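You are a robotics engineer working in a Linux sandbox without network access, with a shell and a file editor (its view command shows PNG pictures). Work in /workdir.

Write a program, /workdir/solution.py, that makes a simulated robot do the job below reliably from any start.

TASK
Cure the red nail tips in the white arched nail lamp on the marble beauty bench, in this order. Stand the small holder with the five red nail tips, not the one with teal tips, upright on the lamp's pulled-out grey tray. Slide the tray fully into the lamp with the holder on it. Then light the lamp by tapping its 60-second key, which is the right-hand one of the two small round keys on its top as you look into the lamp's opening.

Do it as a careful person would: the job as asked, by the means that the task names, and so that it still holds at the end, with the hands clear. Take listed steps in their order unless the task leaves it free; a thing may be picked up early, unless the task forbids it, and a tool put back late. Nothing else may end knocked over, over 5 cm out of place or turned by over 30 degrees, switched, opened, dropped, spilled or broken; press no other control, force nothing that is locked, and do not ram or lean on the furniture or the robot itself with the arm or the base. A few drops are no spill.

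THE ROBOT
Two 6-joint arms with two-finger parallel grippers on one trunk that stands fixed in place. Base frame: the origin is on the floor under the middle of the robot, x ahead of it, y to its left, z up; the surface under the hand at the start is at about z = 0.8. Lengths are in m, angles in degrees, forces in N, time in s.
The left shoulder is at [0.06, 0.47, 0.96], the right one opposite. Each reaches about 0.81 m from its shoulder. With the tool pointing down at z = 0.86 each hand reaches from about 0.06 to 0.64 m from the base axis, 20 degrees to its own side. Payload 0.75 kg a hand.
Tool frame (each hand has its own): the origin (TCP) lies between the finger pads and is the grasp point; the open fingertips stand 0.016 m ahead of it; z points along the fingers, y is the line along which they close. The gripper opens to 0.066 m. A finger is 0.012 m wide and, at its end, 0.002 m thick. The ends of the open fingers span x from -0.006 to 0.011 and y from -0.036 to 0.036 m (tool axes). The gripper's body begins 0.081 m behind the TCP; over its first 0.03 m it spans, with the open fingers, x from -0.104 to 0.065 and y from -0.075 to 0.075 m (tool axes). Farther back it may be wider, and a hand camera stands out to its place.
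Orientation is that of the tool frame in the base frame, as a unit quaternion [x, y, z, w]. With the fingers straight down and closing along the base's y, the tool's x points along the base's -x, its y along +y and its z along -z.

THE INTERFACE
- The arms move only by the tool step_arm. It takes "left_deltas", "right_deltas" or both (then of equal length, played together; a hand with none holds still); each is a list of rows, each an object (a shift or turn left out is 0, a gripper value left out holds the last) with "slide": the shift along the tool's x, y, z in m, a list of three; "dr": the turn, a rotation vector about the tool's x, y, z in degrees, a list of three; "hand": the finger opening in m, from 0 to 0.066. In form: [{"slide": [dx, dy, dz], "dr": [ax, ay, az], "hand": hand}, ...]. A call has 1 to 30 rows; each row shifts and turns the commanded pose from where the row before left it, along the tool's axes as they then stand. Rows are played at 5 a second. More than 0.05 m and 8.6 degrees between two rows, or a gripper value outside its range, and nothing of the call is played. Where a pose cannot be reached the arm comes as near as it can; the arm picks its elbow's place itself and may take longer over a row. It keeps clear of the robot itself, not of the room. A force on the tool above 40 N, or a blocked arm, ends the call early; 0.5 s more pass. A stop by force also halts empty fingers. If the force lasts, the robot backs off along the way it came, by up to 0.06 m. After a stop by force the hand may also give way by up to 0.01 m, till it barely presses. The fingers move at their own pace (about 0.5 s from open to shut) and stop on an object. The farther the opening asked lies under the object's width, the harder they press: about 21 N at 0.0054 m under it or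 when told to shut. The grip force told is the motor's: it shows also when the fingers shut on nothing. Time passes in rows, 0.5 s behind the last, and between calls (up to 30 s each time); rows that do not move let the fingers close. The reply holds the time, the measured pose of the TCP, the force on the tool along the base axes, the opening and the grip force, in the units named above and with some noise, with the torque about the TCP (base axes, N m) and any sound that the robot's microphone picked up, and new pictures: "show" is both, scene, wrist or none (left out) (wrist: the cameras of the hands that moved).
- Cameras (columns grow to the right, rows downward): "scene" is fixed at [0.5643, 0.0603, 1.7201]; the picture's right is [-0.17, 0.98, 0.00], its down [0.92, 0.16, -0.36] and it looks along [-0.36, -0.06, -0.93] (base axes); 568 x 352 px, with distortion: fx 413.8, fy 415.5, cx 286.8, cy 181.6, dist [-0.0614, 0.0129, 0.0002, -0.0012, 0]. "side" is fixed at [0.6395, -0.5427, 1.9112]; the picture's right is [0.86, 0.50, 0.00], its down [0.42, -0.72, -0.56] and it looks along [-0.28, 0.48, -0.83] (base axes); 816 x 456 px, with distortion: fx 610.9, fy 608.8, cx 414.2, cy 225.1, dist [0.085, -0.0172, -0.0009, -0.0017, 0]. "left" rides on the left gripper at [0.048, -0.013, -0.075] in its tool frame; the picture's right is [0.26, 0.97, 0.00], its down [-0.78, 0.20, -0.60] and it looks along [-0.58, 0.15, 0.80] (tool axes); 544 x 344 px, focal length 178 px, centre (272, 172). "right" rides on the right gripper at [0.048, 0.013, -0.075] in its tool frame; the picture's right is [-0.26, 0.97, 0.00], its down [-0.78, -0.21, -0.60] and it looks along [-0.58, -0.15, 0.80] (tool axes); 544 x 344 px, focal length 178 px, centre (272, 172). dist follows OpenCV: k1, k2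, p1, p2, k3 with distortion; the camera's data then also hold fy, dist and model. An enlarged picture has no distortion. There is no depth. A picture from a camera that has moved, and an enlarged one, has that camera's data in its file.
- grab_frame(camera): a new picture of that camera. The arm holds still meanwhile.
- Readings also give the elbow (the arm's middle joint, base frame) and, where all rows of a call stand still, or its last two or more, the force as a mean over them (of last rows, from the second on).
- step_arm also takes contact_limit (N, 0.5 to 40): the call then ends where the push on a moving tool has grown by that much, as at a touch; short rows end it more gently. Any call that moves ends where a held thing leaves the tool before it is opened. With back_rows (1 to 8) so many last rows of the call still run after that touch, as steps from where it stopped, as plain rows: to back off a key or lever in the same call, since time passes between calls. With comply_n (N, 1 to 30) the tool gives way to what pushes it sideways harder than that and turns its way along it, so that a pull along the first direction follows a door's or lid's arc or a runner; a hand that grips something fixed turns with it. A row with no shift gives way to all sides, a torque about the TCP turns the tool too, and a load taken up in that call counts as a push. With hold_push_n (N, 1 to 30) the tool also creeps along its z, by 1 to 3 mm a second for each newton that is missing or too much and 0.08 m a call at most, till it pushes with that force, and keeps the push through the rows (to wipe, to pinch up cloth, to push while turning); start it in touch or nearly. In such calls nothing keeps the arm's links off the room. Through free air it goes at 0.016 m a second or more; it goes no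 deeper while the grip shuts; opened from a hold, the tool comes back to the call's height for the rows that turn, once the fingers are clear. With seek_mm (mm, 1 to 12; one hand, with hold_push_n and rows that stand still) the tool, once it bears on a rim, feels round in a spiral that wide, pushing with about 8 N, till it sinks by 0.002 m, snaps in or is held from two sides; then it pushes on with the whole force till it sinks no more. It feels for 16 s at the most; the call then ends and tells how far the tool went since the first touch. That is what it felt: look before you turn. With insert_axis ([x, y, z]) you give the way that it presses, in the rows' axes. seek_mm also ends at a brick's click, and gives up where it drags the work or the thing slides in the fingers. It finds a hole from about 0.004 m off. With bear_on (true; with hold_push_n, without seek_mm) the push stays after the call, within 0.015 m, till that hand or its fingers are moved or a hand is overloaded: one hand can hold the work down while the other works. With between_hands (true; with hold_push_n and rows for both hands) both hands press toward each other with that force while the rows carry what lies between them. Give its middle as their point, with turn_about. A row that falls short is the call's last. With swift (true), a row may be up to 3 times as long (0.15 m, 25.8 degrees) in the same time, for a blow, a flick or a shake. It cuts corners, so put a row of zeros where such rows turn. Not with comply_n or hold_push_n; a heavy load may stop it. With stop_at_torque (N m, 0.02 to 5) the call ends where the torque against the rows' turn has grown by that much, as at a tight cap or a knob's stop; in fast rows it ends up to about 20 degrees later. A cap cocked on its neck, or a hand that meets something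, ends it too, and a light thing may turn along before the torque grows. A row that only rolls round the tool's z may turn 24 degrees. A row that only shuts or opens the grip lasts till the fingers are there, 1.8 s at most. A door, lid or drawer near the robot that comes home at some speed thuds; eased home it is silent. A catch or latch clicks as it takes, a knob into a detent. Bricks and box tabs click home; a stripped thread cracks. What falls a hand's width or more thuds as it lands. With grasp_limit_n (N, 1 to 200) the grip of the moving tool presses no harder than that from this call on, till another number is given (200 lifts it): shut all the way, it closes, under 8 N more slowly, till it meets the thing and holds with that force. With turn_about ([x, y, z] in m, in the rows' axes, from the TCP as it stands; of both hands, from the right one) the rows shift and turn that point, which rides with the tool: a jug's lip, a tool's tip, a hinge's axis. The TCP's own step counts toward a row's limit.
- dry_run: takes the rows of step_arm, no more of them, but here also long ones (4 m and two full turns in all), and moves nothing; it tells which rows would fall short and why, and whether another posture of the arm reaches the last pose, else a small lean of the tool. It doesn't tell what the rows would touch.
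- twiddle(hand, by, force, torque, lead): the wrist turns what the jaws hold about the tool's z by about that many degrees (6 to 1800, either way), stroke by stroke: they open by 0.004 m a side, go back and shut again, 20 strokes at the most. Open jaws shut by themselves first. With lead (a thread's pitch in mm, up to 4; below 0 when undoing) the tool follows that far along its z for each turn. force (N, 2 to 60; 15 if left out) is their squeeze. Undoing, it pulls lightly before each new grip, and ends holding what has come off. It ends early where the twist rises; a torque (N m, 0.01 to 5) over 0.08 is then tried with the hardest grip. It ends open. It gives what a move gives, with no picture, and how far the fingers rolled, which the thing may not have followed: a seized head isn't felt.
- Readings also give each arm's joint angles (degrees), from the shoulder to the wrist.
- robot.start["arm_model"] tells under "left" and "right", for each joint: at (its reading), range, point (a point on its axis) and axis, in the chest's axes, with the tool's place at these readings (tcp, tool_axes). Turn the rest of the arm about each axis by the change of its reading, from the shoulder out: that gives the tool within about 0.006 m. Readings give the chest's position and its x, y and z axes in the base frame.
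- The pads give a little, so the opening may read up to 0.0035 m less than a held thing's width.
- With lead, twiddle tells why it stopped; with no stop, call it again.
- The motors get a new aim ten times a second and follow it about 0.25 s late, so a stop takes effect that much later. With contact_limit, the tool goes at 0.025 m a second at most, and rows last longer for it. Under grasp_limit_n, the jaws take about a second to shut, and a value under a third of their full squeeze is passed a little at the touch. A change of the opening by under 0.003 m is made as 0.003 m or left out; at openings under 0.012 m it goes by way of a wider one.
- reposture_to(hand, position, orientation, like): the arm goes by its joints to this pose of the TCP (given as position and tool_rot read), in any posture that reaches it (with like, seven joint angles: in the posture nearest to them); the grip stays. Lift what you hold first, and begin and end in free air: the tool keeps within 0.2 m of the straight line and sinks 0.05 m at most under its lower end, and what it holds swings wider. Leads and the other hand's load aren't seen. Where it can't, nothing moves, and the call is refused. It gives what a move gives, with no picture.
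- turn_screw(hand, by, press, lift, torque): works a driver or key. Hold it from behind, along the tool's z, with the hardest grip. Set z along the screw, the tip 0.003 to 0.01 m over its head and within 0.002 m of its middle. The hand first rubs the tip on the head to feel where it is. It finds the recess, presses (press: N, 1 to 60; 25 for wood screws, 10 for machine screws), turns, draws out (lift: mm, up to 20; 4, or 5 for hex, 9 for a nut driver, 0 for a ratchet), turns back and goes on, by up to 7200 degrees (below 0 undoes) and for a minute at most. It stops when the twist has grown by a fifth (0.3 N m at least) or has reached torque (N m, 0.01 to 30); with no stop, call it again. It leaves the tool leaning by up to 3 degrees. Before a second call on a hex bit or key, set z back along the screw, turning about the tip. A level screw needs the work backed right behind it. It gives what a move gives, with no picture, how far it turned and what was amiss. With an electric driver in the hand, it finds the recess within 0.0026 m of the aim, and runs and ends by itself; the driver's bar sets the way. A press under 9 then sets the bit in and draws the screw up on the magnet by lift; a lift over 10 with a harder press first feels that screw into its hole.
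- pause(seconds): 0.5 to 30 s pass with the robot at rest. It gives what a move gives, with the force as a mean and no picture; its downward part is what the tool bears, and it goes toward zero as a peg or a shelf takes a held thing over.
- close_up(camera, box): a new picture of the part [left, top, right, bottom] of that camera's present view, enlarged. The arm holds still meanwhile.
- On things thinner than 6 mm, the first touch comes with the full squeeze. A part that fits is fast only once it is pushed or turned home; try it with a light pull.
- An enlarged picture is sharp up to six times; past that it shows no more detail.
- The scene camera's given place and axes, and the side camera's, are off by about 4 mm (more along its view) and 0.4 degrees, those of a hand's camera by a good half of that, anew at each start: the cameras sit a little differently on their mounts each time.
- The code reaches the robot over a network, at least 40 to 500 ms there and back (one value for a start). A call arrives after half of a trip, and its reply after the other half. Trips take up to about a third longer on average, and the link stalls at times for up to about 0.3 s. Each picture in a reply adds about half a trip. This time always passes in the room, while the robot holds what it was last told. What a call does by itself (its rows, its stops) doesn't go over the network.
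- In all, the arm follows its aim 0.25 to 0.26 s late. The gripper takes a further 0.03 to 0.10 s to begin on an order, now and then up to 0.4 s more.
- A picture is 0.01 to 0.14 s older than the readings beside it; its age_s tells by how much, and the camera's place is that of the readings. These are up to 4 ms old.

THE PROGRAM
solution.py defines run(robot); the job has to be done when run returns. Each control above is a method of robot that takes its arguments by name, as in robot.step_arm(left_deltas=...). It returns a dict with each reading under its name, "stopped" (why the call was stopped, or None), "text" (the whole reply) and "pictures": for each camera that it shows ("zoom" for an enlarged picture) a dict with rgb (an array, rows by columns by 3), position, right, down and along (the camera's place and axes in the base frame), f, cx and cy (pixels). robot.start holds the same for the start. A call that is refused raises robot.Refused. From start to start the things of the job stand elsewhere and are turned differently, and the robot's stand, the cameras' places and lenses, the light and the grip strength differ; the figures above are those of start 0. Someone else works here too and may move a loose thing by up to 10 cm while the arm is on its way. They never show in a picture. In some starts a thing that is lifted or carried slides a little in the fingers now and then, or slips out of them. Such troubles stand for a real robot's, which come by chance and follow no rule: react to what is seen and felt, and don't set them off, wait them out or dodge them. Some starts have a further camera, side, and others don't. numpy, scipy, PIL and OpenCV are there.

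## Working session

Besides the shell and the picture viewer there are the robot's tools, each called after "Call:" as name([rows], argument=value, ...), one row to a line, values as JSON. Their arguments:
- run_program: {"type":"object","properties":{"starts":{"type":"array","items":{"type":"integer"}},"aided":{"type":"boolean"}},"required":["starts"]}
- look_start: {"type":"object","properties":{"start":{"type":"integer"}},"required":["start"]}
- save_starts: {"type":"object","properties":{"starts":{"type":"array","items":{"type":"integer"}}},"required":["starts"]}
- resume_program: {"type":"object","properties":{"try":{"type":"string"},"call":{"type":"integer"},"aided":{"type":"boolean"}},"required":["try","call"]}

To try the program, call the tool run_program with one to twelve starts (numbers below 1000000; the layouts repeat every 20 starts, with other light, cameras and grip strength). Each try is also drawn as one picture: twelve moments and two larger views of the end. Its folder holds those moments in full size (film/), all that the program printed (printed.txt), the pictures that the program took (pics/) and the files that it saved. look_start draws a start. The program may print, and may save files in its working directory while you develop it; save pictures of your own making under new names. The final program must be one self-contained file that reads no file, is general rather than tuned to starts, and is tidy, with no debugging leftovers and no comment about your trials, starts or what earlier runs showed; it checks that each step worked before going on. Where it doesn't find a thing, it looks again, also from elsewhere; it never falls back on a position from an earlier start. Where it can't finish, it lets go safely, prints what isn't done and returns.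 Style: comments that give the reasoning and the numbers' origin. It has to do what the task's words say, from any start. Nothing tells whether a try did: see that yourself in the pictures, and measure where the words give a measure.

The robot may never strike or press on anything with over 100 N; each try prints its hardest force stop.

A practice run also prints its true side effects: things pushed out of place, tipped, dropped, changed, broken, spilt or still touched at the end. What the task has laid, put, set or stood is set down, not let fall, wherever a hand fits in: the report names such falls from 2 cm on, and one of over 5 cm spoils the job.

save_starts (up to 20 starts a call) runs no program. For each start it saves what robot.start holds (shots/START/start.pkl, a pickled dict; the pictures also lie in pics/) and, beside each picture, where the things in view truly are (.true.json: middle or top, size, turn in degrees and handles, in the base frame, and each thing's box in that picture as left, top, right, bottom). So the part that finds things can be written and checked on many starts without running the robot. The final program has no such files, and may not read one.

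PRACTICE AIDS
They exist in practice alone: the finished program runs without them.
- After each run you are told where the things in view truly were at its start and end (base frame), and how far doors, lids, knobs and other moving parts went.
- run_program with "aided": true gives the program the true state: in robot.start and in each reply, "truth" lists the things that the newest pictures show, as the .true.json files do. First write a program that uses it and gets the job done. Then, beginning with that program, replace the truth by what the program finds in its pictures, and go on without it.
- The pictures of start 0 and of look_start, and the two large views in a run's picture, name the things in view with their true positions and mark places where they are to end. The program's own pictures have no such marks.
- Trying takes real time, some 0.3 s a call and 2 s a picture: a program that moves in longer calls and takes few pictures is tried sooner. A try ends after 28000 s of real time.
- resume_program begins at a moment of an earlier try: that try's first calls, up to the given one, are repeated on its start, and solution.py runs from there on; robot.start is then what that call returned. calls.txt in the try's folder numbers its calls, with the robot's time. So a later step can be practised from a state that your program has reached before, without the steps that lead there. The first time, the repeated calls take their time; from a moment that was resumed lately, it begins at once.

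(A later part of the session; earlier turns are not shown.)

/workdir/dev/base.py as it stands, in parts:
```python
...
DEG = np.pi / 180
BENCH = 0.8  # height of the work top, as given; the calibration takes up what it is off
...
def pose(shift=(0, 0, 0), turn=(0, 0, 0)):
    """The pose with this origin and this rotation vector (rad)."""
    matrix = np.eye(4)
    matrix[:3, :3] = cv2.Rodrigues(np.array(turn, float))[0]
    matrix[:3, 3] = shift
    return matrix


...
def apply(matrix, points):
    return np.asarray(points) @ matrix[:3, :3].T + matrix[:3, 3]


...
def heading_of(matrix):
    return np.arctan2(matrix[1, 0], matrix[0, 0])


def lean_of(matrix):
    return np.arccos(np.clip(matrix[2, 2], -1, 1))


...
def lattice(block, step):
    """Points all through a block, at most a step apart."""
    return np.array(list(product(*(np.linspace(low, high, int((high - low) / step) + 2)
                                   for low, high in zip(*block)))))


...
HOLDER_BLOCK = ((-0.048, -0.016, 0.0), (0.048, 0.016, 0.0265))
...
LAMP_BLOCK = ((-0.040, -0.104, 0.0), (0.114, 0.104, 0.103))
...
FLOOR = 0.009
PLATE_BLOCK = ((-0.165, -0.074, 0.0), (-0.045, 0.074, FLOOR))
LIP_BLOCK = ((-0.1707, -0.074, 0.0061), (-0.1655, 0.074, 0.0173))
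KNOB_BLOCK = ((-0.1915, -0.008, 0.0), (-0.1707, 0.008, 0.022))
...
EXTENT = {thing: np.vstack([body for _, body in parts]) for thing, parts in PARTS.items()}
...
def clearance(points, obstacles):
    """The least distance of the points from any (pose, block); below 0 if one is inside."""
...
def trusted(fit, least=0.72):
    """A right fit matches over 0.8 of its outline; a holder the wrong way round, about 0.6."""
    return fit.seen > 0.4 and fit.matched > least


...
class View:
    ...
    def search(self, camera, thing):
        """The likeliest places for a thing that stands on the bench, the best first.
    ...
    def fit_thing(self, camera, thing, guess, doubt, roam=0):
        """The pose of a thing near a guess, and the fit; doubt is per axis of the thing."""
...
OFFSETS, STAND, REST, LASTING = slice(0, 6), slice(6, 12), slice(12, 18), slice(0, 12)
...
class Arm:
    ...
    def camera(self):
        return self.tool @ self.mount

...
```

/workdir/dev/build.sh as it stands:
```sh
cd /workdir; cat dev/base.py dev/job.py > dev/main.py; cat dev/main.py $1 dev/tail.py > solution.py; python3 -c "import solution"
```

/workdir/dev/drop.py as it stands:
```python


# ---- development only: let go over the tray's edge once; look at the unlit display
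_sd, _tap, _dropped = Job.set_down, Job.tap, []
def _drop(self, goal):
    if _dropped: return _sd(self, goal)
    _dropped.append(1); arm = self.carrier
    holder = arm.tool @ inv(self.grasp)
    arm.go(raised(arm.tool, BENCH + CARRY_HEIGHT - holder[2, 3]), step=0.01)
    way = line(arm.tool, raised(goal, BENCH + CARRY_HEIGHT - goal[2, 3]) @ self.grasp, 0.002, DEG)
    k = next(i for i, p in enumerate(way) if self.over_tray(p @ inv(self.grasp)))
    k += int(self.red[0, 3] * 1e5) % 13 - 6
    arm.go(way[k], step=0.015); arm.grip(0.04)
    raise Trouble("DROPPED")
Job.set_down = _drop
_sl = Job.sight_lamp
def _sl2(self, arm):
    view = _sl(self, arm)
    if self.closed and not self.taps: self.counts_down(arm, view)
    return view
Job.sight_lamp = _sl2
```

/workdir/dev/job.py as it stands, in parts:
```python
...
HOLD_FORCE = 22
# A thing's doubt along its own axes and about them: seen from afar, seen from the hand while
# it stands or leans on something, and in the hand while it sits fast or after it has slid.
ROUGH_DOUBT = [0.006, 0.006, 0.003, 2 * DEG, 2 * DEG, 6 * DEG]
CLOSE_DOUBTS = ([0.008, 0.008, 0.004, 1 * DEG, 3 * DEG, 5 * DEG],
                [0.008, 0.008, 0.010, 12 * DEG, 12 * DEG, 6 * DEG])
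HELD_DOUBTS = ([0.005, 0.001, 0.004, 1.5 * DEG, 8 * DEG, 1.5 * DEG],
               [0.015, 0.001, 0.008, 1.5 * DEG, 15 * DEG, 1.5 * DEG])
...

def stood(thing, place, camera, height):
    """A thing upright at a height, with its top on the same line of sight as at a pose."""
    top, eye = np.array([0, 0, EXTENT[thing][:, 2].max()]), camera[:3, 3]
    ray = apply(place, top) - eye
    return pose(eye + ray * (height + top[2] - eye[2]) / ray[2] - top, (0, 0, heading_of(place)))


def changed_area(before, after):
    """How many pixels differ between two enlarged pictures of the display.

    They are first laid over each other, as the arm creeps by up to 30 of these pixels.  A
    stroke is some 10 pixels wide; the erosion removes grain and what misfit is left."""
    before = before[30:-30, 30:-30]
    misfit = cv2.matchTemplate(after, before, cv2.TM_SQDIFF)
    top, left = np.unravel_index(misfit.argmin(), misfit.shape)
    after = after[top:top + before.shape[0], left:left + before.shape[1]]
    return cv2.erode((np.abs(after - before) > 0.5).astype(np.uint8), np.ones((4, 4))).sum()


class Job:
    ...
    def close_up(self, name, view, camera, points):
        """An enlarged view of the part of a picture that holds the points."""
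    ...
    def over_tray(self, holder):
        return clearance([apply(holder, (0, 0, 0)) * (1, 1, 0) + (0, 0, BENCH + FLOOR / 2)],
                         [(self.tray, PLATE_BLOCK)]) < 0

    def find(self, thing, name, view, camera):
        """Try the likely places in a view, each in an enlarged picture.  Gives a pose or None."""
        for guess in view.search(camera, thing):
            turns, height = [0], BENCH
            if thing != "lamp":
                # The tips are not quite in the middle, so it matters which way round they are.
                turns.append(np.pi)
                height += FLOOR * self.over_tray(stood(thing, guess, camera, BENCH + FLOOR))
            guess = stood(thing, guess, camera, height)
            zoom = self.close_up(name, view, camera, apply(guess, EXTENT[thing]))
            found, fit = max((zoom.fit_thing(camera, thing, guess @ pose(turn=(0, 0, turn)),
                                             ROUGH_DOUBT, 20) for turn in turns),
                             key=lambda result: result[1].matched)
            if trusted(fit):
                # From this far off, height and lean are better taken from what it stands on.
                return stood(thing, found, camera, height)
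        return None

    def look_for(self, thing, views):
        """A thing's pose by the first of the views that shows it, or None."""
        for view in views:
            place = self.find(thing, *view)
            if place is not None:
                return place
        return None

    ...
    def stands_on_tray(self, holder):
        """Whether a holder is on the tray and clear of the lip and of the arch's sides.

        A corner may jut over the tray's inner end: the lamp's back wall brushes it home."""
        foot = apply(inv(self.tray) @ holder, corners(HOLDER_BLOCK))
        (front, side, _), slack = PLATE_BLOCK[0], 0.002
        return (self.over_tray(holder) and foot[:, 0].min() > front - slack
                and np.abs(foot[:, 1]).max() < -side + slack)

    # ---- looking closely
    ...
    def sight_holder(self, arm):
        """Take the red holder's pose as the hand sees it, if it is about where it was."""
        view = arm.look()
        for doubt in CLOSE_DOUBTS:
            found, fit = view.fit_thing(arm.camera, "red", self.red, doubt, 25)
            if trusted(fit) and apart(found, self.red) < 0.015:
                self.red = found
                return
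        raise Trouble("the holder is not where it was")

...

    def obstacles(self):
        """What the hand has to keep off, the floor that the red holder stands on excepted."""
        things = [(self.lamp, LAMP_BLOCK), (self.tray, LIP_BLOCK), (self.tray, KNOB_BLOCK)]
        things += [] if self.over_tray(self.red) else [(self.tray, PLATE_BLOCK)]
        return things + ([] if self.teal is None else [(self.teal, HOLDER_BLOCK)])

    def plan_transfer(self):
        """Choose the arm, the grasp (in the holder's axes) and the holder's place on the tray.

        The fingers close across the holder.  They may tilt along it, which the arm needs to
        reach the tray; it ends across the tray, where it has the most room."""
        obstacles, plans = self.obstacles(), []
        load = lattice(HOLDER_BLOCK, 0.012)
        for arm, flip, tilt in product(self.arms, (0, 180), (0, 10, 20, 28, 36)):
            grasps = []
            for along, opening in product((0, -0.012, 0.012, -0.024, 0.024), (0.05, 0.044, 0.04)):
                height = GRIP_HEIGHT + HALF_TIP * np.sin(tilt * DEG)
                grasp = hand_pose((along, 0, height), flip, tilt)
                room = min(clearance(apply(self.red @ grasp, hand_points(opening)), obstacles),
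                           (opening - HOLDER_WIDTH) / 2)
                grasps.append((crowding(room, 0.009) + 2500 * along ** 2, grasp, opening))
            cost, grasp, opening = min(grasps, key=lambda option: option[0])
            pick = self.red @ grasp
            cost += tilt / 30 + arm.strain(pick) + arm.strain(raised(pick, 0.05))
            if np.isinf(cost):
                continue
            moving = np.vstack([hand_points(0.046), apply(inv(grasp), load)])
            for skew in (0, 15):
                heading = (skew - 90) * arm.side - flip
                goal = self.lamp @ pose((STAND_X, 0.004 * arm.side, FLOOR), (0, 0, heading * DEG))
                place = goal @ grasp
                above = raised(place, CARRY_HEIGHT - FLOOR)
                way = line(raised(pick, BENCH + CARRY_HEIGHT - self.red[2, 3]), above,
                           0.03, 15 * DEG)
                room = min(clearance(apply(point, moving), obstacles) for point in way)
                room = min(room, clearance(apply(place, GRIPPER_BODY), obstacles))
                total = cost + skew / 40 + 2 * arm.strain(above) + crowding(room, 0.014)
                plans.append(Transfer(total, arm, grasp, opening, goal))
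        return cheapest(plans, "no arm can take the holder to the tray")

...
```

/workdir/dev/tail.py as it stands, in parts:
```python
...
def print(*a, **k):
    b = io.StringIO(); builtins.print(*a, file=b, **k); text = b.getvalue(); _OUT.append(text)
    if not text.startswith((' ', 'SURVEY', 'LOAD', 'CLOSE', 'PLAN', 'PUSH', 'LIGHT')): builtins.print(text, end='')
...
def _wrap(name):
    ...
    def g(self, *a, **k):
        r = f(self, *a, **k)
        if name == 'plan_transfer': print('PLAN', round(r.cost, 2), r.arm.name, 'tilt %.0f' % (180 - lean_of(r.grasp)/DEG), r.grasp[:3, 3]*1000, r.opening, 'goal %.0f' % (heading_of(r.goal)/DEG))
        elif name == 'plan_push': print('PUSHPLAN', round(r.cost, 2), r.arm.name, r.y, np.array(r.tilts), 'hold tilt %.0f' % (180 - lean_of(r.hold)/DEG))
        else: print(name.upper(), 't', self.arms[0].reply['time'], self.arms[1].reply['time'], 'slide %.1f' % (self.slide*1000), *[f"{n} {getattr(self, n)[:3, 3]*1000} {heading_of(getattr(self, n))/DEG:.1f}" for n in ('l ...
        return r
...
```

View /tmp/a.png

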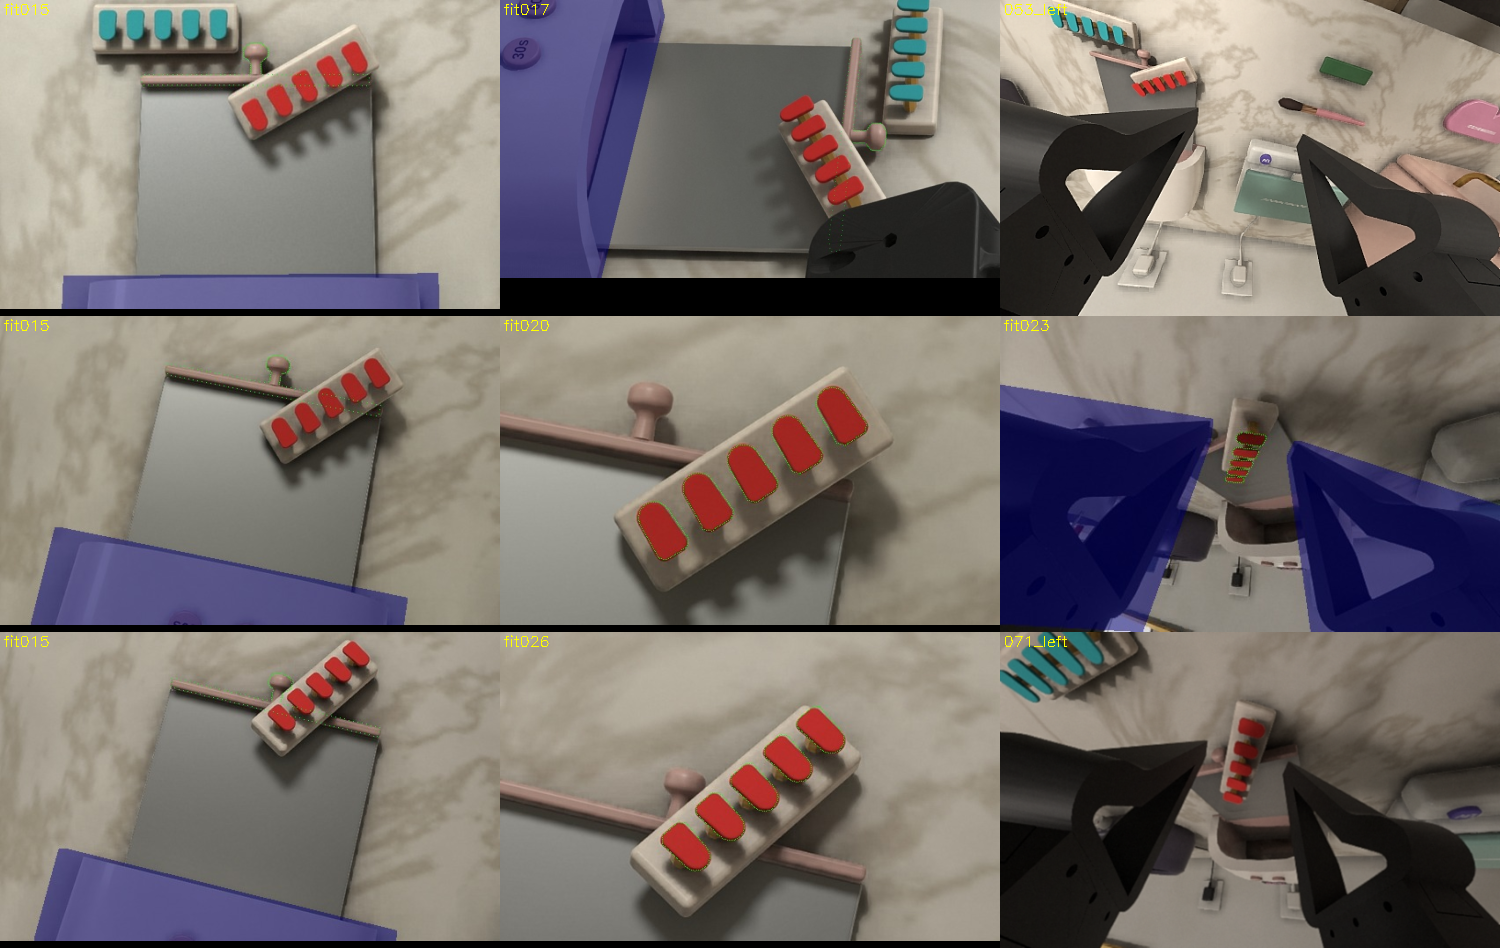

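```bash
cd /workdir && python3 - <<'EOF'
p='dev/job.py'; s=open(p).read()
def rep(a,b):
    global s
    assert s.count(a)==1,a
    s=s.replace(a,b)
old=s[s.index("def stood("):s.index("def changed_area")]
rep(old,'''def upright(place):
    """The pose without its lean; the lean is a pose's tilt about the thing's own origin."""
    return pose(place[:3, 3], (0, 0, heading_of(place)))


def stood(thing, place, camera, height):
    """A thing's pose moved to a height, with its top kept on the same line of sight."""
    top, eye = apply(place, (0, 0, EXTENT[thing][:, 2].max())), camera[:3, 3]
    return pose((top - eye) * (height - place[2, 3]) / (top - eye)[2]) @ place


''')
rep('''def upright(place):
    """The pose without its lean; the lean is a pose's tilt about the thing's own origin."""
    return pose(place[:3, 3], (0, 0, heading_of(place)))
''','''def upright(thing, place):
    """A thing's pose without its lean, with its top where it is."""
    top = np.array([0, 0, EXTENT[thing][:, 2].max()])
    return pose(apply(place, top) - top, (0, 0, heading_of(place)))
''')
old=s[s.index("    def find(self, thing"):s.index("    def look_for(")]
rep(old,'''    def obstacles(self):
        """The things of the job that a holder or the hand may meet, the tray's floor first."""
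        things = [(self.tray, block) for block in (PLATE_BLOCK, LIP_BLOCK, KNOB_BLOCK)]
        things.append((self.lamp, LAMP_BLOCK))
        return things + ([] if self.teal is None else [(self.teal, HOLDER_BLOCK)])

    def rested(self, thing, place, camera):
        """From afar, a thing's height is better told by what it rests on than by its size."""
        if thing == "red" and lean_of(place) > LEANING:
            # It has fallen on an edge: take the lowest place at which its base is in nothing.
            # The base is taken 3 mm smaller, for the error in its place.
            base = lattice(((-0.045, -0.013, 0.0), (0.045, 0.013, 0.008)), 0.004)
            for height in BENCH + np.arange(0, 0.04, 0.001):
                place = stood(thing, place, camera, height)
                points = apply(place, base)
                if points[:, 2].min() > BENCH and clearance(points, self.obstacles()) > 0:
                    break
            return place
        place = stood(thing, upright(thing, place), camera, BENCH + FLOOR)
        on_tray = thing != "lamp" and self.over_tray(place)
        return place if on_tray else stood(thing, place, camera, BENCH)

    def find(self, thing, name, view, camera):
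        """Try the likely places in a view, each in an enlarged picture.  Gives a pose or None."""
        # The tips are not quite in the middle, so it matters which way round a holder is.
        turns = (0,) if thing == "lamp" else (0, np.pi)
        for guess in view.search(camera, thing):
            guess = self.rested(thing, guess, camera)
            zoom = self.close_up(name, view, camera, apply(guess, EXTENT[thing]))
            found, fit = max((zoom.fit_thing(camera, thing, guess @ pose(turn=(0, 0, turn)),
                                             ROUGH_DOUBT, 20) for turn in turns),
                             key=lambda result: result[1].matched)
            if thing == "red" and lean_of(found) > LEANING:
                found, fit = zoom.fit_thing(camera, thing, found, LEANING_DOUBT)
            if trusted(fit):
                return self.rested(thing, found, camera)
        return None

''')
old=s[s.index('''    def obstacles(self):
        """What the hand has'''):s.index("    def plan_transfer")]
rep(old,'')
rep('''        obstacles, plans = self.obstacles(), []
        load =''','''        # The fingers are meant to come near the tray's floor if the holder stands on it.
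        obstacles, plans = self.obstacles()[1 if self.over_tray(self.red) else 0:], []
        load =''')
rep('''        if trusted(fit):
            self.lamp, self.slide = lamp, (inv(lamp) @ tray)[0, 3]
        return trusted(fit)
''','''        if not trusted(fit, 0.45):  # a holder that lies on the lip hides up to half of it
            return False
        self.lamp, self.slide = lamp, (inv(lamp) @ tray)[0, 3]
        return True
''')
rep('''        return (self.over_tray(holder) and foot[:, 0].min() > front - slack
                and np.abs(foot[:, 1]).max() < -side + slack)
''','''        return (self.over_tray(holder) and lean_of(holder) < LEANING
                and foot[:, 0].min() > front - slack and np.abs(foot[:, 1]).max() < slack - side)
''')
rep('''# A thing's doubt along its own axes and about them: seen from afar, seen from the hand while
# it stands or leans on something, and in the hand while it sits fast or after it has slid.
ROUGH_DOUBT = [0.006, 0.006, 0.003, 2 * DEG, 2 * DEG, 6 * DEG]
CLOSE_DOUBTS = ([0.008, 0.008, 0.004, 1 * DEG, 3 * DEG, 5 * DEG],
                [0.008, 0.008, 0.010, 12 * DEG, 12 * DEG, 6 * DEG])
''','''# An upright holder seems to lean by up to 2 degrees; with one end on the tray it leans by 5.
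LEANING = 3.5 * DEG
# A thing's doubt along its own axes and about them: seen from afar, seen from the hand, when
# it leans on something, and in the hand while it sits fast or after it has slid.
ROUGH_DOUBT = [0.006, 0.006, 0.003, 2 * DEG, 2 * DEG, 6 * DEG]
CLOSE_DOUBT = [0.008, 0.008, 0.004, 1 * DEG, 3 * DEG, 5 * DEG]
LEANING_DOUBT = [0.008, 0.008, 0.010, 12 * DEG, 12 * DEG, 6 * DEG]
''')
rep("        for doubt in CLOSE_DOUBTS:\n","        for doubt in (CLOSE_DOUBT, LEANING_DOUBT):\n")
open(p,'w').write(s)
p='dev/base.py'; s=open(p).read()
rep('''        if trusted(fit):
            self.calibration[LASTING], self.doubt = fit.values[LASTING], fit.covariance
        return trusted(fit)
''','''        if not trusted(fit, 0.6):  # the holder may hide a part of the tray's lip
            return False
        self.calibration[LASTING], self.doubt = fit.values[LASTING], fit.covariance
        return True
''')
open(p,'w').write(s)
p='dev/tail.py'; s=open(p).read()
rep('''{heading_of(getattr(self, n))/DEG:.1f}"''','''{heading_of(getattr(self, n))/DEG:.1f}" + (f" LEAN {getattr(self, n)[2, :2]/DEG}" if lean_of(getattr(self, n)) > 3*DEG else "")''')
open(p,'w').write(s)
EOF
sh dev/build.sh dev/drop.py
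# lean of upright red holders in all earlier survey fits
python3 - <<'EOF'
import re,glob,numpy as np
v=[]
for f in glob.glob('/workdir/runs/01[234]_*/debug.txt'):
    L=open(f).read().split('\n')
    for i,l in enumerate(L[:-1]):
        m=re.match(r'\s+fit#\d+ c(\d+) red seen \S+ match (\S+) \[.*\] \[(.*)\]',l); n=re.match(r'\s+fit#\d+ c(\d+) red seen \S+ match (\S+) \[.*\] \[(.*)\]',L[i+1])
        if m and n and m[1]==n[1] and float(m[2])!=float(n[2]):
            b=max(m,n,key=lambda k:float(k[2])); a=np.array(b[3].split(),float)
            if abs(float(m[2])-float(n[2]))>0.15 and float(b[2])>0.72: v.append((round(float(np.hypot(*a[:2])),1),f[14:26],b[1]))
print(len(v),sorted(v)[::-1][:8])
EOF
```

```text
92 [(4.6, '014_start16/', '76'), (4.5, '014_start19/', '76'), (4.4, '014_start14/', '105'), (4.3, '014_start15/', '72'), (4.2, '012_start2/d', '105'), (4.1, '014_start17/', '73'), (4.1, '014_start14/', '139'), (4.1, '014_start12/', '109')]
```

```bash
cd /workdir && wc -l dev/base.py dev/job.py dev/tail.py dev/drop.py && cat dev/build.sh && cat dev/base.py
```

```text
  717 dev/base.py
  583 dev/job.py
   63 dev/tail.py
   21 dev/drop.py
 1384 total
cd /workdir; cat dev/base.py dev/job.py > dev/main.py; cat dev/main.py $1 dev/tail.py > solution.py; python3 -c "import solution"
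"""Stand the red nail tips on the lamp's tray, slide the tray in, tap the 60 s key.

The fixed cameras tell roughly where things are.  The arms' own readings are some
millimetres and degrees off, so each arm first calibrates itself by looking at the lamp,
and every step is aimed and then checked with the hand's camera.  All looking is done by
fitting the outlines of the coloured parts to the picture.

Lengths are in m.  Poses are 4 x 4 matrices in the base frame unless said otherwise.
"""
from collections import namedtuple
from itertools import chain, product

import cv2
import numpy as np
from numpy.linalg import inv, norm
from scipy.ndimage import map_coordinates
from scipy.optimize import least_squares, minimize
from scipy.spatial.transform import Rotation

DEG = np.pi / 180
BENCH = 0.8  # height of the work top, as given; the calibration takes up what it is off


class Trouble(Exception):
    """A step did not work.  The job backs off, looks again and tries anew."""


# --------------------------------------------------------------------------- poses

def pose(shift=(0, 0, 0), turn=(0, 0, 0)):
    """The pose with this origin and this rotation vector (rad)."""
    matrix = np.eye(4)
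    matrix[:3, :3] = cv2.Rodrigues(np.array(turn, float))[0]
    matrix[:3, 3] = shift
    return matrix


def nudge(six):
    return pose(six[:3], six[3:6])


def apply(matrix, points):
    return np.asarray(points) @ matrix[:3, :3].T + matrix[:3, 3]


def raised(matrix, height):
    return pose((0, 0, height)) @ matrix


def difference(start, end):
    """Shift and rotation vector that lead from one pose to another, in the outer axes."""
    turn = Rotation.from_matrix(end[:3, :3] @ start[:3, :3].T).as_rotvec()
    return np.r_[end[:3, 3] - start[:3, 3], turn]


def line(start, end, step=0.02, turn=5 * DEG):
    """Evenly spaced poses on the straight way from start (left out) to end."""
    way = difference(start, end)
    count = int(max(norm(way[:3]) / step, norm(way[3:]) / turn)) + 1
    poses = []
    for part in np.arange(1, count + 1) / count:
        poses.append(pose(turn=part * way[3:]) @ start)
        poses[-1][:3, 3] = start[:3, 3] + part * way[:3]
    return poses


def heading_of(matrix):
    return np.arctan2(matrix[1, 0], matrix[0, 0])


def lean_of(matrix):
    return np.arccos(np.clip(matrix[2, 2], -1, 1))


# --------------------------------------------------------------------------- shapes
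# The sizes were measured on enlarged pictures.  A part is a colour and the corners of a
# convex body; a block is two opposite corners.

def ring(radius):
    angles = np.linspace(0, 2 * np.pi, 16, endpoint=False)
    return radius * np.c_[np.cos(angles), np.sin(angles)]


def prism(outline, bottom, top):
    return np.vstack([np.c_[outline, np.full(len(outline), z)] for z in (bottom, top)])


def corners(block):
    return np.array(list(product(*zip(*block))))


def lattice(block, step):
    """Points all through a block, at most a step apart."""
    return np.array(list(product(*(np.linspace(low, high, int((high - low) / step) + 2)
                                   for low, high in zip(*block)))))


# A holder: the origin is the middle of its underside, x runs along the row of tips.
HOLDER_WIDTH = 0.032
HOLDER_BLOCK = ((-0.048, -0.016, 0.0), (0.048, 0.016, 0.0265))
NAIL = np.vstack([ring(0.0054)[:9] + (0, 0.0063),
                  [(-0.006, -0.0058), (-0.004, -0.0078), (0.004, -0.0078), (0.006, -0.0058)]])

# The lamp: the origin is on the bench under the point between the keys, x leads into the
# opening and y to the left of one who looks into it, so the 60 s key is the one at -y.
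LAMP_BLOCK = ((-0.040, -0.104, 0.0), (0.114, 0.104, 0.103))
KEY_60 = np.array([0.0, -0.018, 0.103])
# A bare and nearly flat spot on the roof's left half, 35 mm clear of the keys.
ROOF = np.array([0.035, 0.048, 0.098])
DISPLAY_BLOCK = ((0.0403, -0.0218, 0.1002), (0.0599, 0.0218, 0.1015))

# What each thing is known by: five tips, or two keys and a display.
PARTS = {colour: [(colour, prism(NAIL + (0.0179 * k, 0), 0.0252, 0.0265)) for k in range(-2, 3)]
         for colour in ("red", "teal")}
PARTS["lamp"] = [("pink", prism(ring(0.0098) + (0, y), 0.0986, 0.1028)) for y in (-0.018, 0.018)]
PARTS["lamp"].append(("black", corners(DISPLAY_BLOCK)))

# The tray, in the lamp's axes when it is pulled out; it slides in along x.
TRAVEL = 0.115
FLOOR = 0.009
PLATE_BLOCK = ((-0.165, -0.074, 0.0), (-0.045, 0.074, FLOOR))
LIP_BLOCK = ((-0.1707, -0.074, 0.0061), (-0.1655, 0.074, 0.0173))
KNOB_BLOCK = ((-0.1915, -0.008, 0.0), (-0.1707, 0.008, 0.022))
KNOB_HEAD = np.vstack([prism(ring(0.008), -0.188, -0.183), prism(ring(0.0044), -0.1912, -0.1803)])
KNOB_STEM = prism(ring(0.0035), -0.1803, -0.1707)
PARTS["tray"] = [("pink", corners(LIP_BLOCK))] + [("pink", piece[:, [2, 0, 1]] + (0, 0, 0.014))
                                                  for piece in (KNOB_HEAD, KNOB_STEM)]
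EXTENT = {thing: np.vstack([body for _, body in parts]) for thing, parts in PARTS.items()}

# The gripper, in the tool's axes.  A finger is given by sections: z, x from, x to, thickness.
FINGER = np.array([(0.016, -0.0013, 0.0087, 0.0015), (-0.004, -0.0046, 0.015, 0.004),
                   (-0.030, -0.012, 0.024, 0.022), (-0.060, -0.020, 0.034, 0.040)])
FINGERTIP = np.array([0.0037, 0.0, 0.016])  # the middle of the shut fingers' end
HALF_TIP = 0.005
# Behind them, within the given span: the rail, the block ahead of it, the camera, the wrist.
BODY_BLOCKS = [((-0.035, -0.075, -0.111), (0.035, 0.075, -0.078)),
               ((-0.110, -0.030, -0.140), (-0.035, 0.030, -0.081)),
               ((0.035, -0.030, -0.100), (0.065, 0.030, -0.070)),
               ((-0.040, -0.040, -0.200), (0.040, 0.040, -0.111))]
GRIPPER_BODY = np.vstack([lattice(block, 0.02) for block in BODY_BLOCKS])
WIDE = 0.066


def hand_pose(fingertip, heading, tilt):
    """The tool with its fingertips at a point, tilted from straight down toward a heading."""
    turned = pose(fingertip, (0, 0, heading * DEG)) @ pose(turn=(0, np.pi - tilt * DEG, 0))
    return turned @ pose(-FINGERTIP)


def finger(side, opening, sections=FINGER):
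    return np.array([(x, side * (opening / 2 + y), z) for z, left, right, thick in sections
                     for x in (left, (left + right) / 2, right) for y in (0, thick)])


def hand_points(opening):
    """Points all over the gripper, for judging how near it comes to things."""
    depths = np.linspace(FINGER[-1, 0], FINGER[0, 0], 20)
    sections = np.transpose([np.interp(depths, FINGER[::-1, 0], row) for row in FINGER[::-1].T])
    return np.vstack([GRIPPER_BODY] + [finger(side, opening, sections) for side in (-1, 1)])


def clearance(points, obstacles):
    """The least distance of the points from any (pose, block); below 0 if one is inside."""
    least = np.inf
    for place, (low, high) in obstacles:
        local = apply(inv(place), points)
        beyond = np.maximum(low - local, local - high)
        distance = norm(np.maximum(beyond, 0), axis=1) + np.minimum(beyond.max(axis=1), 0)
        least = min(least, distance.min())
    return least


# --------------------------------------------------------------------------- seeing

# values and covariance: what was fitted; seen: the share of the outline that is in view;
# matched: the share of that which lies on an edge of the right colour.
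Fit = namedtuple("Fit", "values covariance seen matched")
Outline = namedtuple("Outline", "points normals owners colours seen")


def trusted(fit, least=0.72):
    """A right fit matches over 0.8 of its outline; a holder the wrong way round, about 0.6."""
    return fit.seen > 0.4 and fit.matched > least


def spread(*deviations):
    return np.diag(np.hstack(deviations) ** 2)


class View:
    """One picture, split into the colours that matter."""

    def __init__(self, picture):
        self.picture = picture
        self.pose = pose(picture["position"])
        axes = np.transpose([picture[name] for name in ("right", "down", "along")])
        self.pose[:3, :3] = Rotation.from_matrix(axes).as_matrix()
        self.rgb = rgb = cv2.GaussianBlur(picture["rgb"].astype(np.float32), (0, 0), 0.8)
        self.size = np.array(rgb.shape[1::-1])
        light = rgb.max(axis=2)
        self.light = light = light / max(np.percentile(light, 80), 1)
        # This mix of logarithms is blind to shade and to the marble's brown veins, and its
        # median over the bright parts is the camera's colour cast.  It is about 0.15 on the
        # lamp's pink parts, over 1 on red tips and near -1 on teal ones.
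        mix, bright = np.float32([1, -1.7, 0.7]), light >= min(0.75, light.max())
        tint = np.log(rgb + 10) @ mix
        self.tint = tint = tint - np.median(tint[bright])
        red = (tint > 0.6) & (rgb[..., 0] > 1.5 * rgb[..., 2])
        near_red = cv2.dilate(red.astype(np.uint8), np.ones((7, 7))) > 0
        teal = (tint < -0.4) & (light > 0.2) & (rgb[..., 2] > 1.3 * rgb[..., 0])
        self.masks = {"red": red, "teal": teal, "pink": (tint > 0.075) & (light > 0.2) & ~near_red,
                      "black": (light < 0.35) | (tint > 0.3),
                      "lamp": (tint > 0.06) & (light > 0.2)}  # its keys and its lettering
        # A mask swells into shade and shrinks from glare.  The same mix without the logarithm
        # does not: it falls fastest at the true edge.
        white = np.median(rgb[bright], axis=0) + 1
        chroma = rgb / white @ mix
        self.amounts = {"red": chroma, "teal": -chroma, "pink": chroma, "black": -light}
        self.hidden, self.screens = np.zeros(light.shape, bool), []

    def project(self, points):
        """Pixel indices (column, row) of points that are given in the camera's axes."""
        lens = self.picture
        depth = np.maximum(points[..., 2], 0.005)
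        x, y = points[..., 0] / depth, points[..., 1] / depth
        if "dist" in lens:
            k1, k2, p1, p2, k3 = lens["dist"]
            r2 = np.minimum(x * x + y * y, 2.0)
            grow = 1 + r2 * (k1 + r2 * (k2 + r2 * k3))
            x, y = (x * grow + 2 * p1 * x * y + p2 * (r2 + 2 * x * x),
                    y * grow + 2 * p2 * x * y + p1 * (r2 + 2 * y * y))
        return np.stack([lens["cx"] + lens["f"] * x,
                         lens["cy"] + lens.get("fy", lens["f"]) * y], axis=-1) - 0.5

    def paint(self, bodies):
        """The mask that convex bodies (camera's axes) cover."""
        mask = np.zeros(self.hidden.shape, np.uint8)
        for body in bodies:
            eighths = np.round(8 * np.clip(self.project(body), -4000, 4000)).astype(np.int32)
            cv2.fillConvexPoly(mask, cv2.convexHull(eighths), 1, shift=3)
        return mask

    def hide(self, bodies):
        """Leave out what lies behind these bodies, with a margin of three pixels."""
        self.screens += bodies
        self.hidden = cv2.dilate(self.paint(self.screens), np.ones((7, 7))) > 0

    def sample(self, image, points):
        """The image's values at a grid of points (camera's axes)."""
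        at = self.project(points).astype(np.float32)
        return cv2.remap(image.astype(np.float32), at[..., 0], at[..., 1], cv2.INTER_LINEAR)

    def search(self, camera, thing):
        """The likeliest places for a thing that stands on the bench, the best first.

        Its mask is seen from straight above, in the plane of its parts' tops, and compared
        with their plan at every heading."""
        parts, cell, half = PARTS[thing], 0.002, 36
        height = BENCH + EXTENT[thing][:, 2].max()
        x, y = np.meshgrid(np.arange(0.05, 0.85, cell), np.arange(-0.6, 0.6, cell))
        above = self.sample(self.masks[thing] & ~self.hidden,
                            apply(inv(camera), np.dstack([x, y, np.full_like(x, height)])))
        best, best_heading = np.zeros(x.shape), np.zeros(x.shape)
        for heading in np.arange(0, 360, 6) * DEG:
            plan = np.zeros((2 * half + 1,) * 2, np.uint8)
            for _, body in parts:
                cells = apply(pose(turn=(0, 0, heading)), body)[:, :2] / cell + half
                cv2.fillConvexPoly(plan, cv2.convexHull(np.int32(8 * cells)), 1, shift=3)
            around = cv2.dilate(plan, np.ones((11, 11))) - plan
            kernel = plan / plan.sum() - around / around.sum()
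            score = cv2.filter2D(above, -1, kernel, borderType=cv2.BORDER_CONSTANT)
            best_heading[score > best] = heading
            best = np.maximum(best, score)
        places = []
        while len(places) < 4 and best.max() > 0.2:
            at = np.unravel_index(best.argmax(), best.shape)
            places.append(pose((x[at], y[at], BENCH), (0, 0, best_heading[at])))
            best[np.hypot(x - x[at], y - y[at]) < 0.04] = 0
        return places

    def cover(self, thing, place):
        """How well a thing's colour fills it at a pose (camera's axes), in pixels."""
        colour = PARTS[thing][0][0]
        drawn = (self.paint(apply(place, body) for _, body in PARTS[thing]) > 0) & ~self.hidden
        return np.sum(self.masks[colour][drawn] - 0.5)

    def in_view(self, at):
        inside = (at > 2).all(axis=1) & (at < self.size - 3).all(axis=1)
        inside[inside] = ~self.hidden[tuple(at[inside].round().astype(int).T[::-1])]
        return inside

    def outline(self, groups, places):
        """Points on the parts' visible outlines, two pixels apart."""
        hulls = []
        for group, (parts, place) in enumerate(zip(groups, places)):
            for colour, body in parts:
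                pixels = self.project(apply(place, body)).astype(np.float32)
                order = cv2.convexHull(pixels, returnPoints=False).ravel()
                hulls.append((group, colour, body[order], pixels[order]))
        points, normals, owners, colours, shares = [], [], [], [], []
        for group, colour, rim, pixels in hulls:
            sides = np.roll(pixels, -1, axis=0) - pixels
            run = np.r_[0, np.cumsum(norm(sides, axis=1))]
            steps = np.linspace(0, run[-1], int(np.clip(run[-1] / 2, 8, 100)), endpoint=False)
            spots = np.transpose([np.interp(steps, run, np.r_[row, row[0]]) for row in rim.T])
            along = sides[np.searchsorted(run[1:-1], steps, side="right")]
            outward = along[:, ::-1] * (1, -1) / (norm(along, axis=1, keepdims=True) + 1e-9)
            seen = apply(places[group], spots)
            at = self.project(seen)
            keep = self.in_view(at) & (seen[:, 2] > 0.01)
            shares.append(keep.mean())
            for *_, other in hulls:
                if other is not pixels:
                    keep &= [cv2.pointPolygonTest(other, tuple(spot), True) < -1 for spot in at]
            points.append(spots[keep])
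            normals.append(outward[keep])
< truncated lines 324-423 >
...rns forward (first row) or backward:
# friction and sag, measured in free moves.  The shoulder's is for a reach of 0.4 m.
LEADS = DEG * np.array([[0.15, -0.2, 0.0, 0.2, 0.3, 0.15],
                        [-0.2, -2.15, -0.9, -0.2, -0.25, -0.3]])

# What an arm's calibration holds, with the deviations to be expected: the joints' offsets,
# the arm's stand against the fixed camera, and a small rest that holds only near one look.
OFFSETS, STAND, REST, LASTING = slice(0, 6), slice(6, 12), slice(12, 18), slice(0, 12)
CALIBRATION_DOUBT = spread(np.array([0.7, 0.7, 0.7, 2.5, 2.5, 2.5]) * DEG,
                           [0.012, 0.012, 0.008], np.array([0.2, 0.2, 1.0]) * DEG,
                           [0.0006] * 3, [0.15 * DEG] * 3)


class Arm:
    """One arm, moved in true poses: calibration and friction are allowed for in here."""

    def __init__(self, robot, name):
        self.robot, self.name = robot, name
        self.side = 1 if name == "left" else -1
        start, model = robot.start, robot.start["arm_model"][name]
        chest = pose(start["chest position"])
        self.zero = np.array(model["at"])[JOINTS] * DEG
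        self.limits = np.array(model["range"])[JOINTS].T * DEG
        self.pivots = apply(chest, model["point"])[JOINTS]
        axes = np.array(model["axis"])[JOINTS]
        self.axes = axes / norm(axes, axis=1, keepdims=True)
        self.twists = np.zeros((6, 4, 4))
        self.twists[:, :3, :3] = [np.cross(np.eye(3), axis) for axis in self.axes]
        self.twists[:, :3, 3] = np.cross(self.pivots, self.axes)
        self.tool_at_zero = chest @ pose(model["tcp"])
        self.tool_at_zero[:3, :3] = Rotation.from_matrix(
            np.transpose(model["tool_axes"])).as_matrix()

        self.calibration, self.doubt = np.zeros(18), CALIBRATION_DOUBT.copy()
        self.calibrated = self.parked = False
        self.leads, self.backward = LEADS.copy(), np.zeros(6, int)
        self.load = 0  # the further lead that a push takes
        self.note(start)
        self.order = None  # the commanded joint angles; None while they are not known
        self.told_mount = inv(self.forward(self.joints)[0]) @ View(start["pictures"][name]).pose
        self.mount = self.told_mount

    # ---- kinematics

    def forward(self, joints):
        """The tool's pose at these joint angles, and its Jacobian."""
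        moved, pivots, axes = np.eye(4), [], []
        for twist, pivot, axis, angle in zip(self.twists, self.pivots, self.axes,
                                             joints - self.zero):
            pivots.append(apply(moved, pivot))
            axes.append(moved[:3, :3] @ axis)
            moved = moved @ (np.eye(4) + np.sin(angle) * twist
                             + (1 - np.cos(angle)) * twist @ twist)
        tool = moved @ self.tool_at_zero
        return tool, np.hstack([np.cross(axes, tool[:3, 3] - np.array(pivots)), axes]).T

    def inverse(self, tool, joints):
        """The joint angles near the given ones that reach a pose, or None."""
        for _ in range(25):
            now, jacobian = self.forward(joints)
            miss = difference(now, tool)
            if np.abs(miss).max() < 1e-5:
                return joints
            step = np.linalg.solve(jacobian.T @ jacobian + 1e-5 * np.eye(6), jacobian.T @ miss)
            joints = joints + step * min(1, 0.4 / np.abs(step).max())
        return None

    def true_pose(self, joints, calibration):
        tool = self.forward(joints + calibration[OFFSETS])[0]
        return nudge(calibration[STAND]) @ tool @ nudge(calibration[REST])

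    @property
    def tool(self):
        return self.true_pose(self.joints, self.calibration)

    def joints_for(self, tool, near=None):
        """The readings at which the tool truly has this pose, or None."""
        offsets = self.calibration[OFFSETS]
        bare = inv(nudge(self.calibration[STAND])) @ tool
        if near is None:
            # Elbow up and the tool down, swung to the pose's bearing and rolled to its heading.
            near = np.array([0, 30, 70, 0, 70, 0]) * DEG
            to_pose, to_zero = (p[:3, 3] - self.pivots[0] for p in (tool, self.tool_at_zero))
            swing = np.arctan2(to_pose[1], to_pose[0]) - np.arctan2(to_zero[1], to_zero[0])
            near[0] = self.zero[0] + swing * self.axes[0, 2]
            now, jacobian = self.forward(near)
            near[5] = difference(now, tool)[3:] @ jacobian[3:, 5]
        joints = self.inverse(bare, near + offsets)
        return None if joints is None else joints - offsets

    def strain(self, tool):
        """0 for an easy pose, growing toward the arm's limits, infinite beyond them.

        The arm is straight at an elbow reading of 11 degrees and gets hard to steer well
        before that; near a wrist reading of 0 the forearm would have to spin."""
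        joints = self.joints_for(tool)
        if joints is None:
            return np.inf
        room = np.minimum(joints - self.limits[0], self.limits[1] - joints).min()
        margins = np.array([joints[ELBOW] - 38 * DEG, joints[WRIST] - 14 * DEG, room - 8 * DEG])
        if margins.min() < 0:
            return np.inf
        return np.sum(np.maximum(0, 1 - margins / (25 * DEG)) ** 2)

    def within_reach(self, tool):
        """A pose to look from, drawn toward the shoulder as far as ease demands."""
        inward = (self.pivots[0] - tool[:3, 3]) * (1, 1, 0)
        options = [pose(k * 0.01 * inward / norm(inward)) @ tool for k in range(20)]
        return next((option for option in options if self.strain(option) < 0.5), tool)

    # ---- motion

    def note(self, reply):
        """Take in a reply.  Its pose is told more finely than its joint angles."""
        self.reply = reply
        read = pose(reply[self.name + "_position"],
                    Rotation.from_quat(reply[self.name + "_tool_rot"]).as_rotvec())
        rough = np.array(reply[self.name + "_joint angles"])[JOINTS] * DEG
        fine = self.inverse(read, rough)
        self.joints = rough if fine is None else fine
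        self.opening, self.force = reply[self.name + "_finger_gap"], reply[self.name + "_ft_force"]

    def lead(self, joints, backward):
        return self.leads[backward, range(6)] * self.lead_scale(joints)

    def lead_scale(self, joints):
        """The shoulder's friction grows with the lever of the hand's weight."""
        hand = apply(self.forward(joints)[0], (0, 0, -0.15))
        scale = np.ones(6)
        scale[SHOULDER] = max(norm((hand - self.pivots[0])[:2]), 0.15) / 0.4
        return scale

    def jump(self, order):
        """Go by the joints.  This is the one way to make the commanded pose known."""
        tool = self.forward(order)[0]
        before = self.joints
        self.note(self.robot.reposture_to(
            hand=self.name, position=tool[:3, 3].tolist(),
            orientation=Rotation.from_matrix(tool[:3, :3]).as_quat().tolist(),
            like=np.insert(order / DEG, 2, 0).tolist()))
        moved = np.abs(self.joints - before) > 0.15 * DEG
        self.backward = np.where(moved, self.joints < before, self.backward)
        self.order = None if self.reply["stopped"] else order

    def play(self, rows, **options):
        """Play rows; False if the call ended early, which leaves the order unknown."""
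        self.parked = False
        for first in range(0, len(rows), 30):
            self.note(self.robot.step_arm(**{self.name + "_deltas": rows[first:first + 30]},
                                          **options))
            if self.reply["stopped"] or "out of reach" in self.reply["text"]:
                self.order = None
                return False
        return True

    def rows(self, poses):
        """The rows that lead through commanded poses, the first of which is the present one."""
        rows, last = [], poses[0]
        for goal in poses[1:]:
            for point in line(last, goal, 0.045, 8 * DEG):  # inside a row's limits
                step = difference(np.eye(4), inv(last) @ point)
                rows.append({"slide": step[:3].tolist(), "dr": (step[3:] / DEG).tolist()})
                last = point
        return rows

    def move(self, *goals, step=0.02, pushing=False, **options):
        """Go straight through true poses, each joint's order leading it against its friction.

        What the lead is off by just now is carried into the move, so that short moves correct
        it.  It is mostly chance and fades within 2 degrees of a joint's turn; but while the
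        tool is pushing, its running mean is the load, which is kept till the push ends."""
        known, start = self.order is not None, self.joints
        backward = self.backward.copy()
        order = self.order if known else start
        extra = order - start - self.lead(start, backward)
        if pushing:
            self.load = (self.load + extra) / 2
        extra = (extra - self.load) * known
        self.load = self.load * (known and pushing)
        joints, turning_point, last = start, start, self.tool
        poses = [self.forward(order)[0]]
        for goal in goals:
            for point in line(last, goal, step):
                before, joints = joints, self.joints_for(point, joints)
                if joints is None or np.abs(joints - before).max() > 30 * DEG:
                    raise Trouble(f"the {self.name} arm cannot reach")
                # A joint counts as reversed once it is 0.12 degrees back from its farthest.
                gained = (joints - turning_point) * (1 - 2 * backward)
                reverses = gained < -0.12 * DEG
                turning_point = np.where((gained > 0) | reverses, joints, turning_point)
                backward = np.where(reverses, 1 - backward, backward)
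                extra = extra * ~reverses * np.exp(-np.abs(joints - before) / (2 * DEG))
                order = joints + self.lead(joints, backward) + self.load + extra
                poses.append(self.forward(order)[0])
            last = goal
        self.backward = backward
        if not self.play(self.rows(poses), **options):
            return False
        if not known:
            self.jump(order)
        elif not pushing:
            turned = (self.joints - start) * (1 - 2 * backward) > 1 * DEG
            error = (order - self.joints - self.lead(joints, backward)) / self.lead_scale(joints)
            self.leads[backward, range(6)] += 0.25 * turned * error
        self.order = order
        return True

    def go(self, *goals, **options):
        if not self.move(*goals, **options):
            raise Trouble(f"the {self.name} arm was stopped ({self.reply['stopped']})")

    def miss(self, goal):
        """From where the fingertips are to where they should be."""
        return apply(goal, FINGERTIP) - apply(self.tool, FINGERTIP)

    def settle(self, goal, across, upward=0.003, **options):
        """Go to a pose and correct till the fingertips are near enough, four times at most.

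        Friction leaves up to 5 mm.  A hand that is held up by more has met something, and
        correcting would only press on it."""
        for _ in range(4):
            self.go(goal, **options)
            miss = self.miss(goal)
            if miss[2] < -0.007:
                raise Trouble(f"something is under the {self.name} hand")
            if norm(miss[:2]) < across and abs(miss[2]) < upward:
                break

    def grip(self, opening):
        self.play([{"hand": opening}, {}, {}])

    def park(self):
        """Draw the hand in, high beside its own shoulder, out of the fixed cameras' way."""
        if self.parked:
            return
        if self.tool[2, 3] < BENCH + 0.16:
            self.go(self.within_reach(raised(self.tool, BENCH + 0.19 - self.tool[2, 3])))
        self.jump(self.joints_for(hand_pose((0.2, 0.35 * self.side, BENCH + 0.27), 0, 0)))
        self.parked = True

    # ---- the hand's camera

    @property
    def camera(self):
        return self.tool @ self.mount

    def look(self):
        view = View(self.robot.grab_frame(camera=self.name)["pictures"][self.name])
        # The camera's place is told by the newest readings; the arm may have crept since a move.
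        joints = self.inverse(view.pose @ inv(self.told_mount), self.joints)
        self.joints = self.joints if joints is None else joints
        return self.without_fingers(view)

    def without_fingers(self, view):
        view.hide(apply(inv(self.mount), finger(side, self.opening)) for side in (-1, 1))
        return view

    def find_mount(self, views):
        """Shift the camera on the hand till the open fingers' edges are where it sees them."""
        (tip, left, right, thick), (back, far_left, far_right, far_thick) = FINGER[:2]
        to_camera, points, normals = inv(self.mount), [], []
        for side in (-1, 1):
            ends = np.array([(far_right, far_thick, back), (right, thick, tip), (right, 0, tip),
                             (left, 0, tip), (far_left, 0, back)])
            ends = apply(to_camera, (ends + (0, self.opening / 2, 0)) * (1, side, 1))
            for first, second in (ends[0:2], ends[2:4], ends[3:5]):
                along = views[0].project(second) - views[0].project(first)
                points += list(np.linspace(first, second, 12)[1:-1])
                normals += [side * np.array([-along[1], along[0]]) / norm(along)] * 10
        slopes = [np.gradient(view.light)[::-1] for view in views]

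        def sharpness(shift_mm):
            at = views[0].project(points - 0.001 * shift_mm[..., None, :])
            total = 0
            for slope in slopes:
                rise = sum(map_coordinates(part, [at[..., 1], at[..., 0]], order=1) * normal
                           for part, normal in zip(slope, np.transpose(normals)))
                total = total + np.sqrt(np.maximum(rise, 0) + 0.001).mean(axis=-1)
            return total

        grid = np.array(list(product(np.arange(-9.0, 10), repeat=3)))
        rough = grid[sharpness(grid).argmax()]
        fine = minimize(lambda shift: -sharpness(shift), rough, method="Nelder-Mead", options={
            "initial_simplex": rough + 0.5 * np.eye(4, 3), "xatol": 0.03}).x
        self.mount = self.mount @ pose(0.001 * fine)

    def learn(self, view, joints, lamp, tray, roam):
        """Improve the calibration by a view of the lamp and its tray; False if it won't fit."""
        values, doubt = self.calibration.copy(), CALIBRATION_DOUBT.copy()
        values[REST], doubt[LASTING, LASTING] = 0, self.doubt[LASTING, LASTING]

        def place(values):
            to_camera = inv(self.true_pose(joints, values) @ self.mount)
            return to_camera @ lamp, to_camera @ tray

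        fit = view.fit([PARTS["lamp"], PARTS["tray"]], place, values, doubt, roam)
        if not trusted(fit, 0.6):  # the holder may hide a part of the tray's lip
            return False
        self.calibration[LASTING], self.doubt = fit.values[LASTING], fit.covariance
        return True
```

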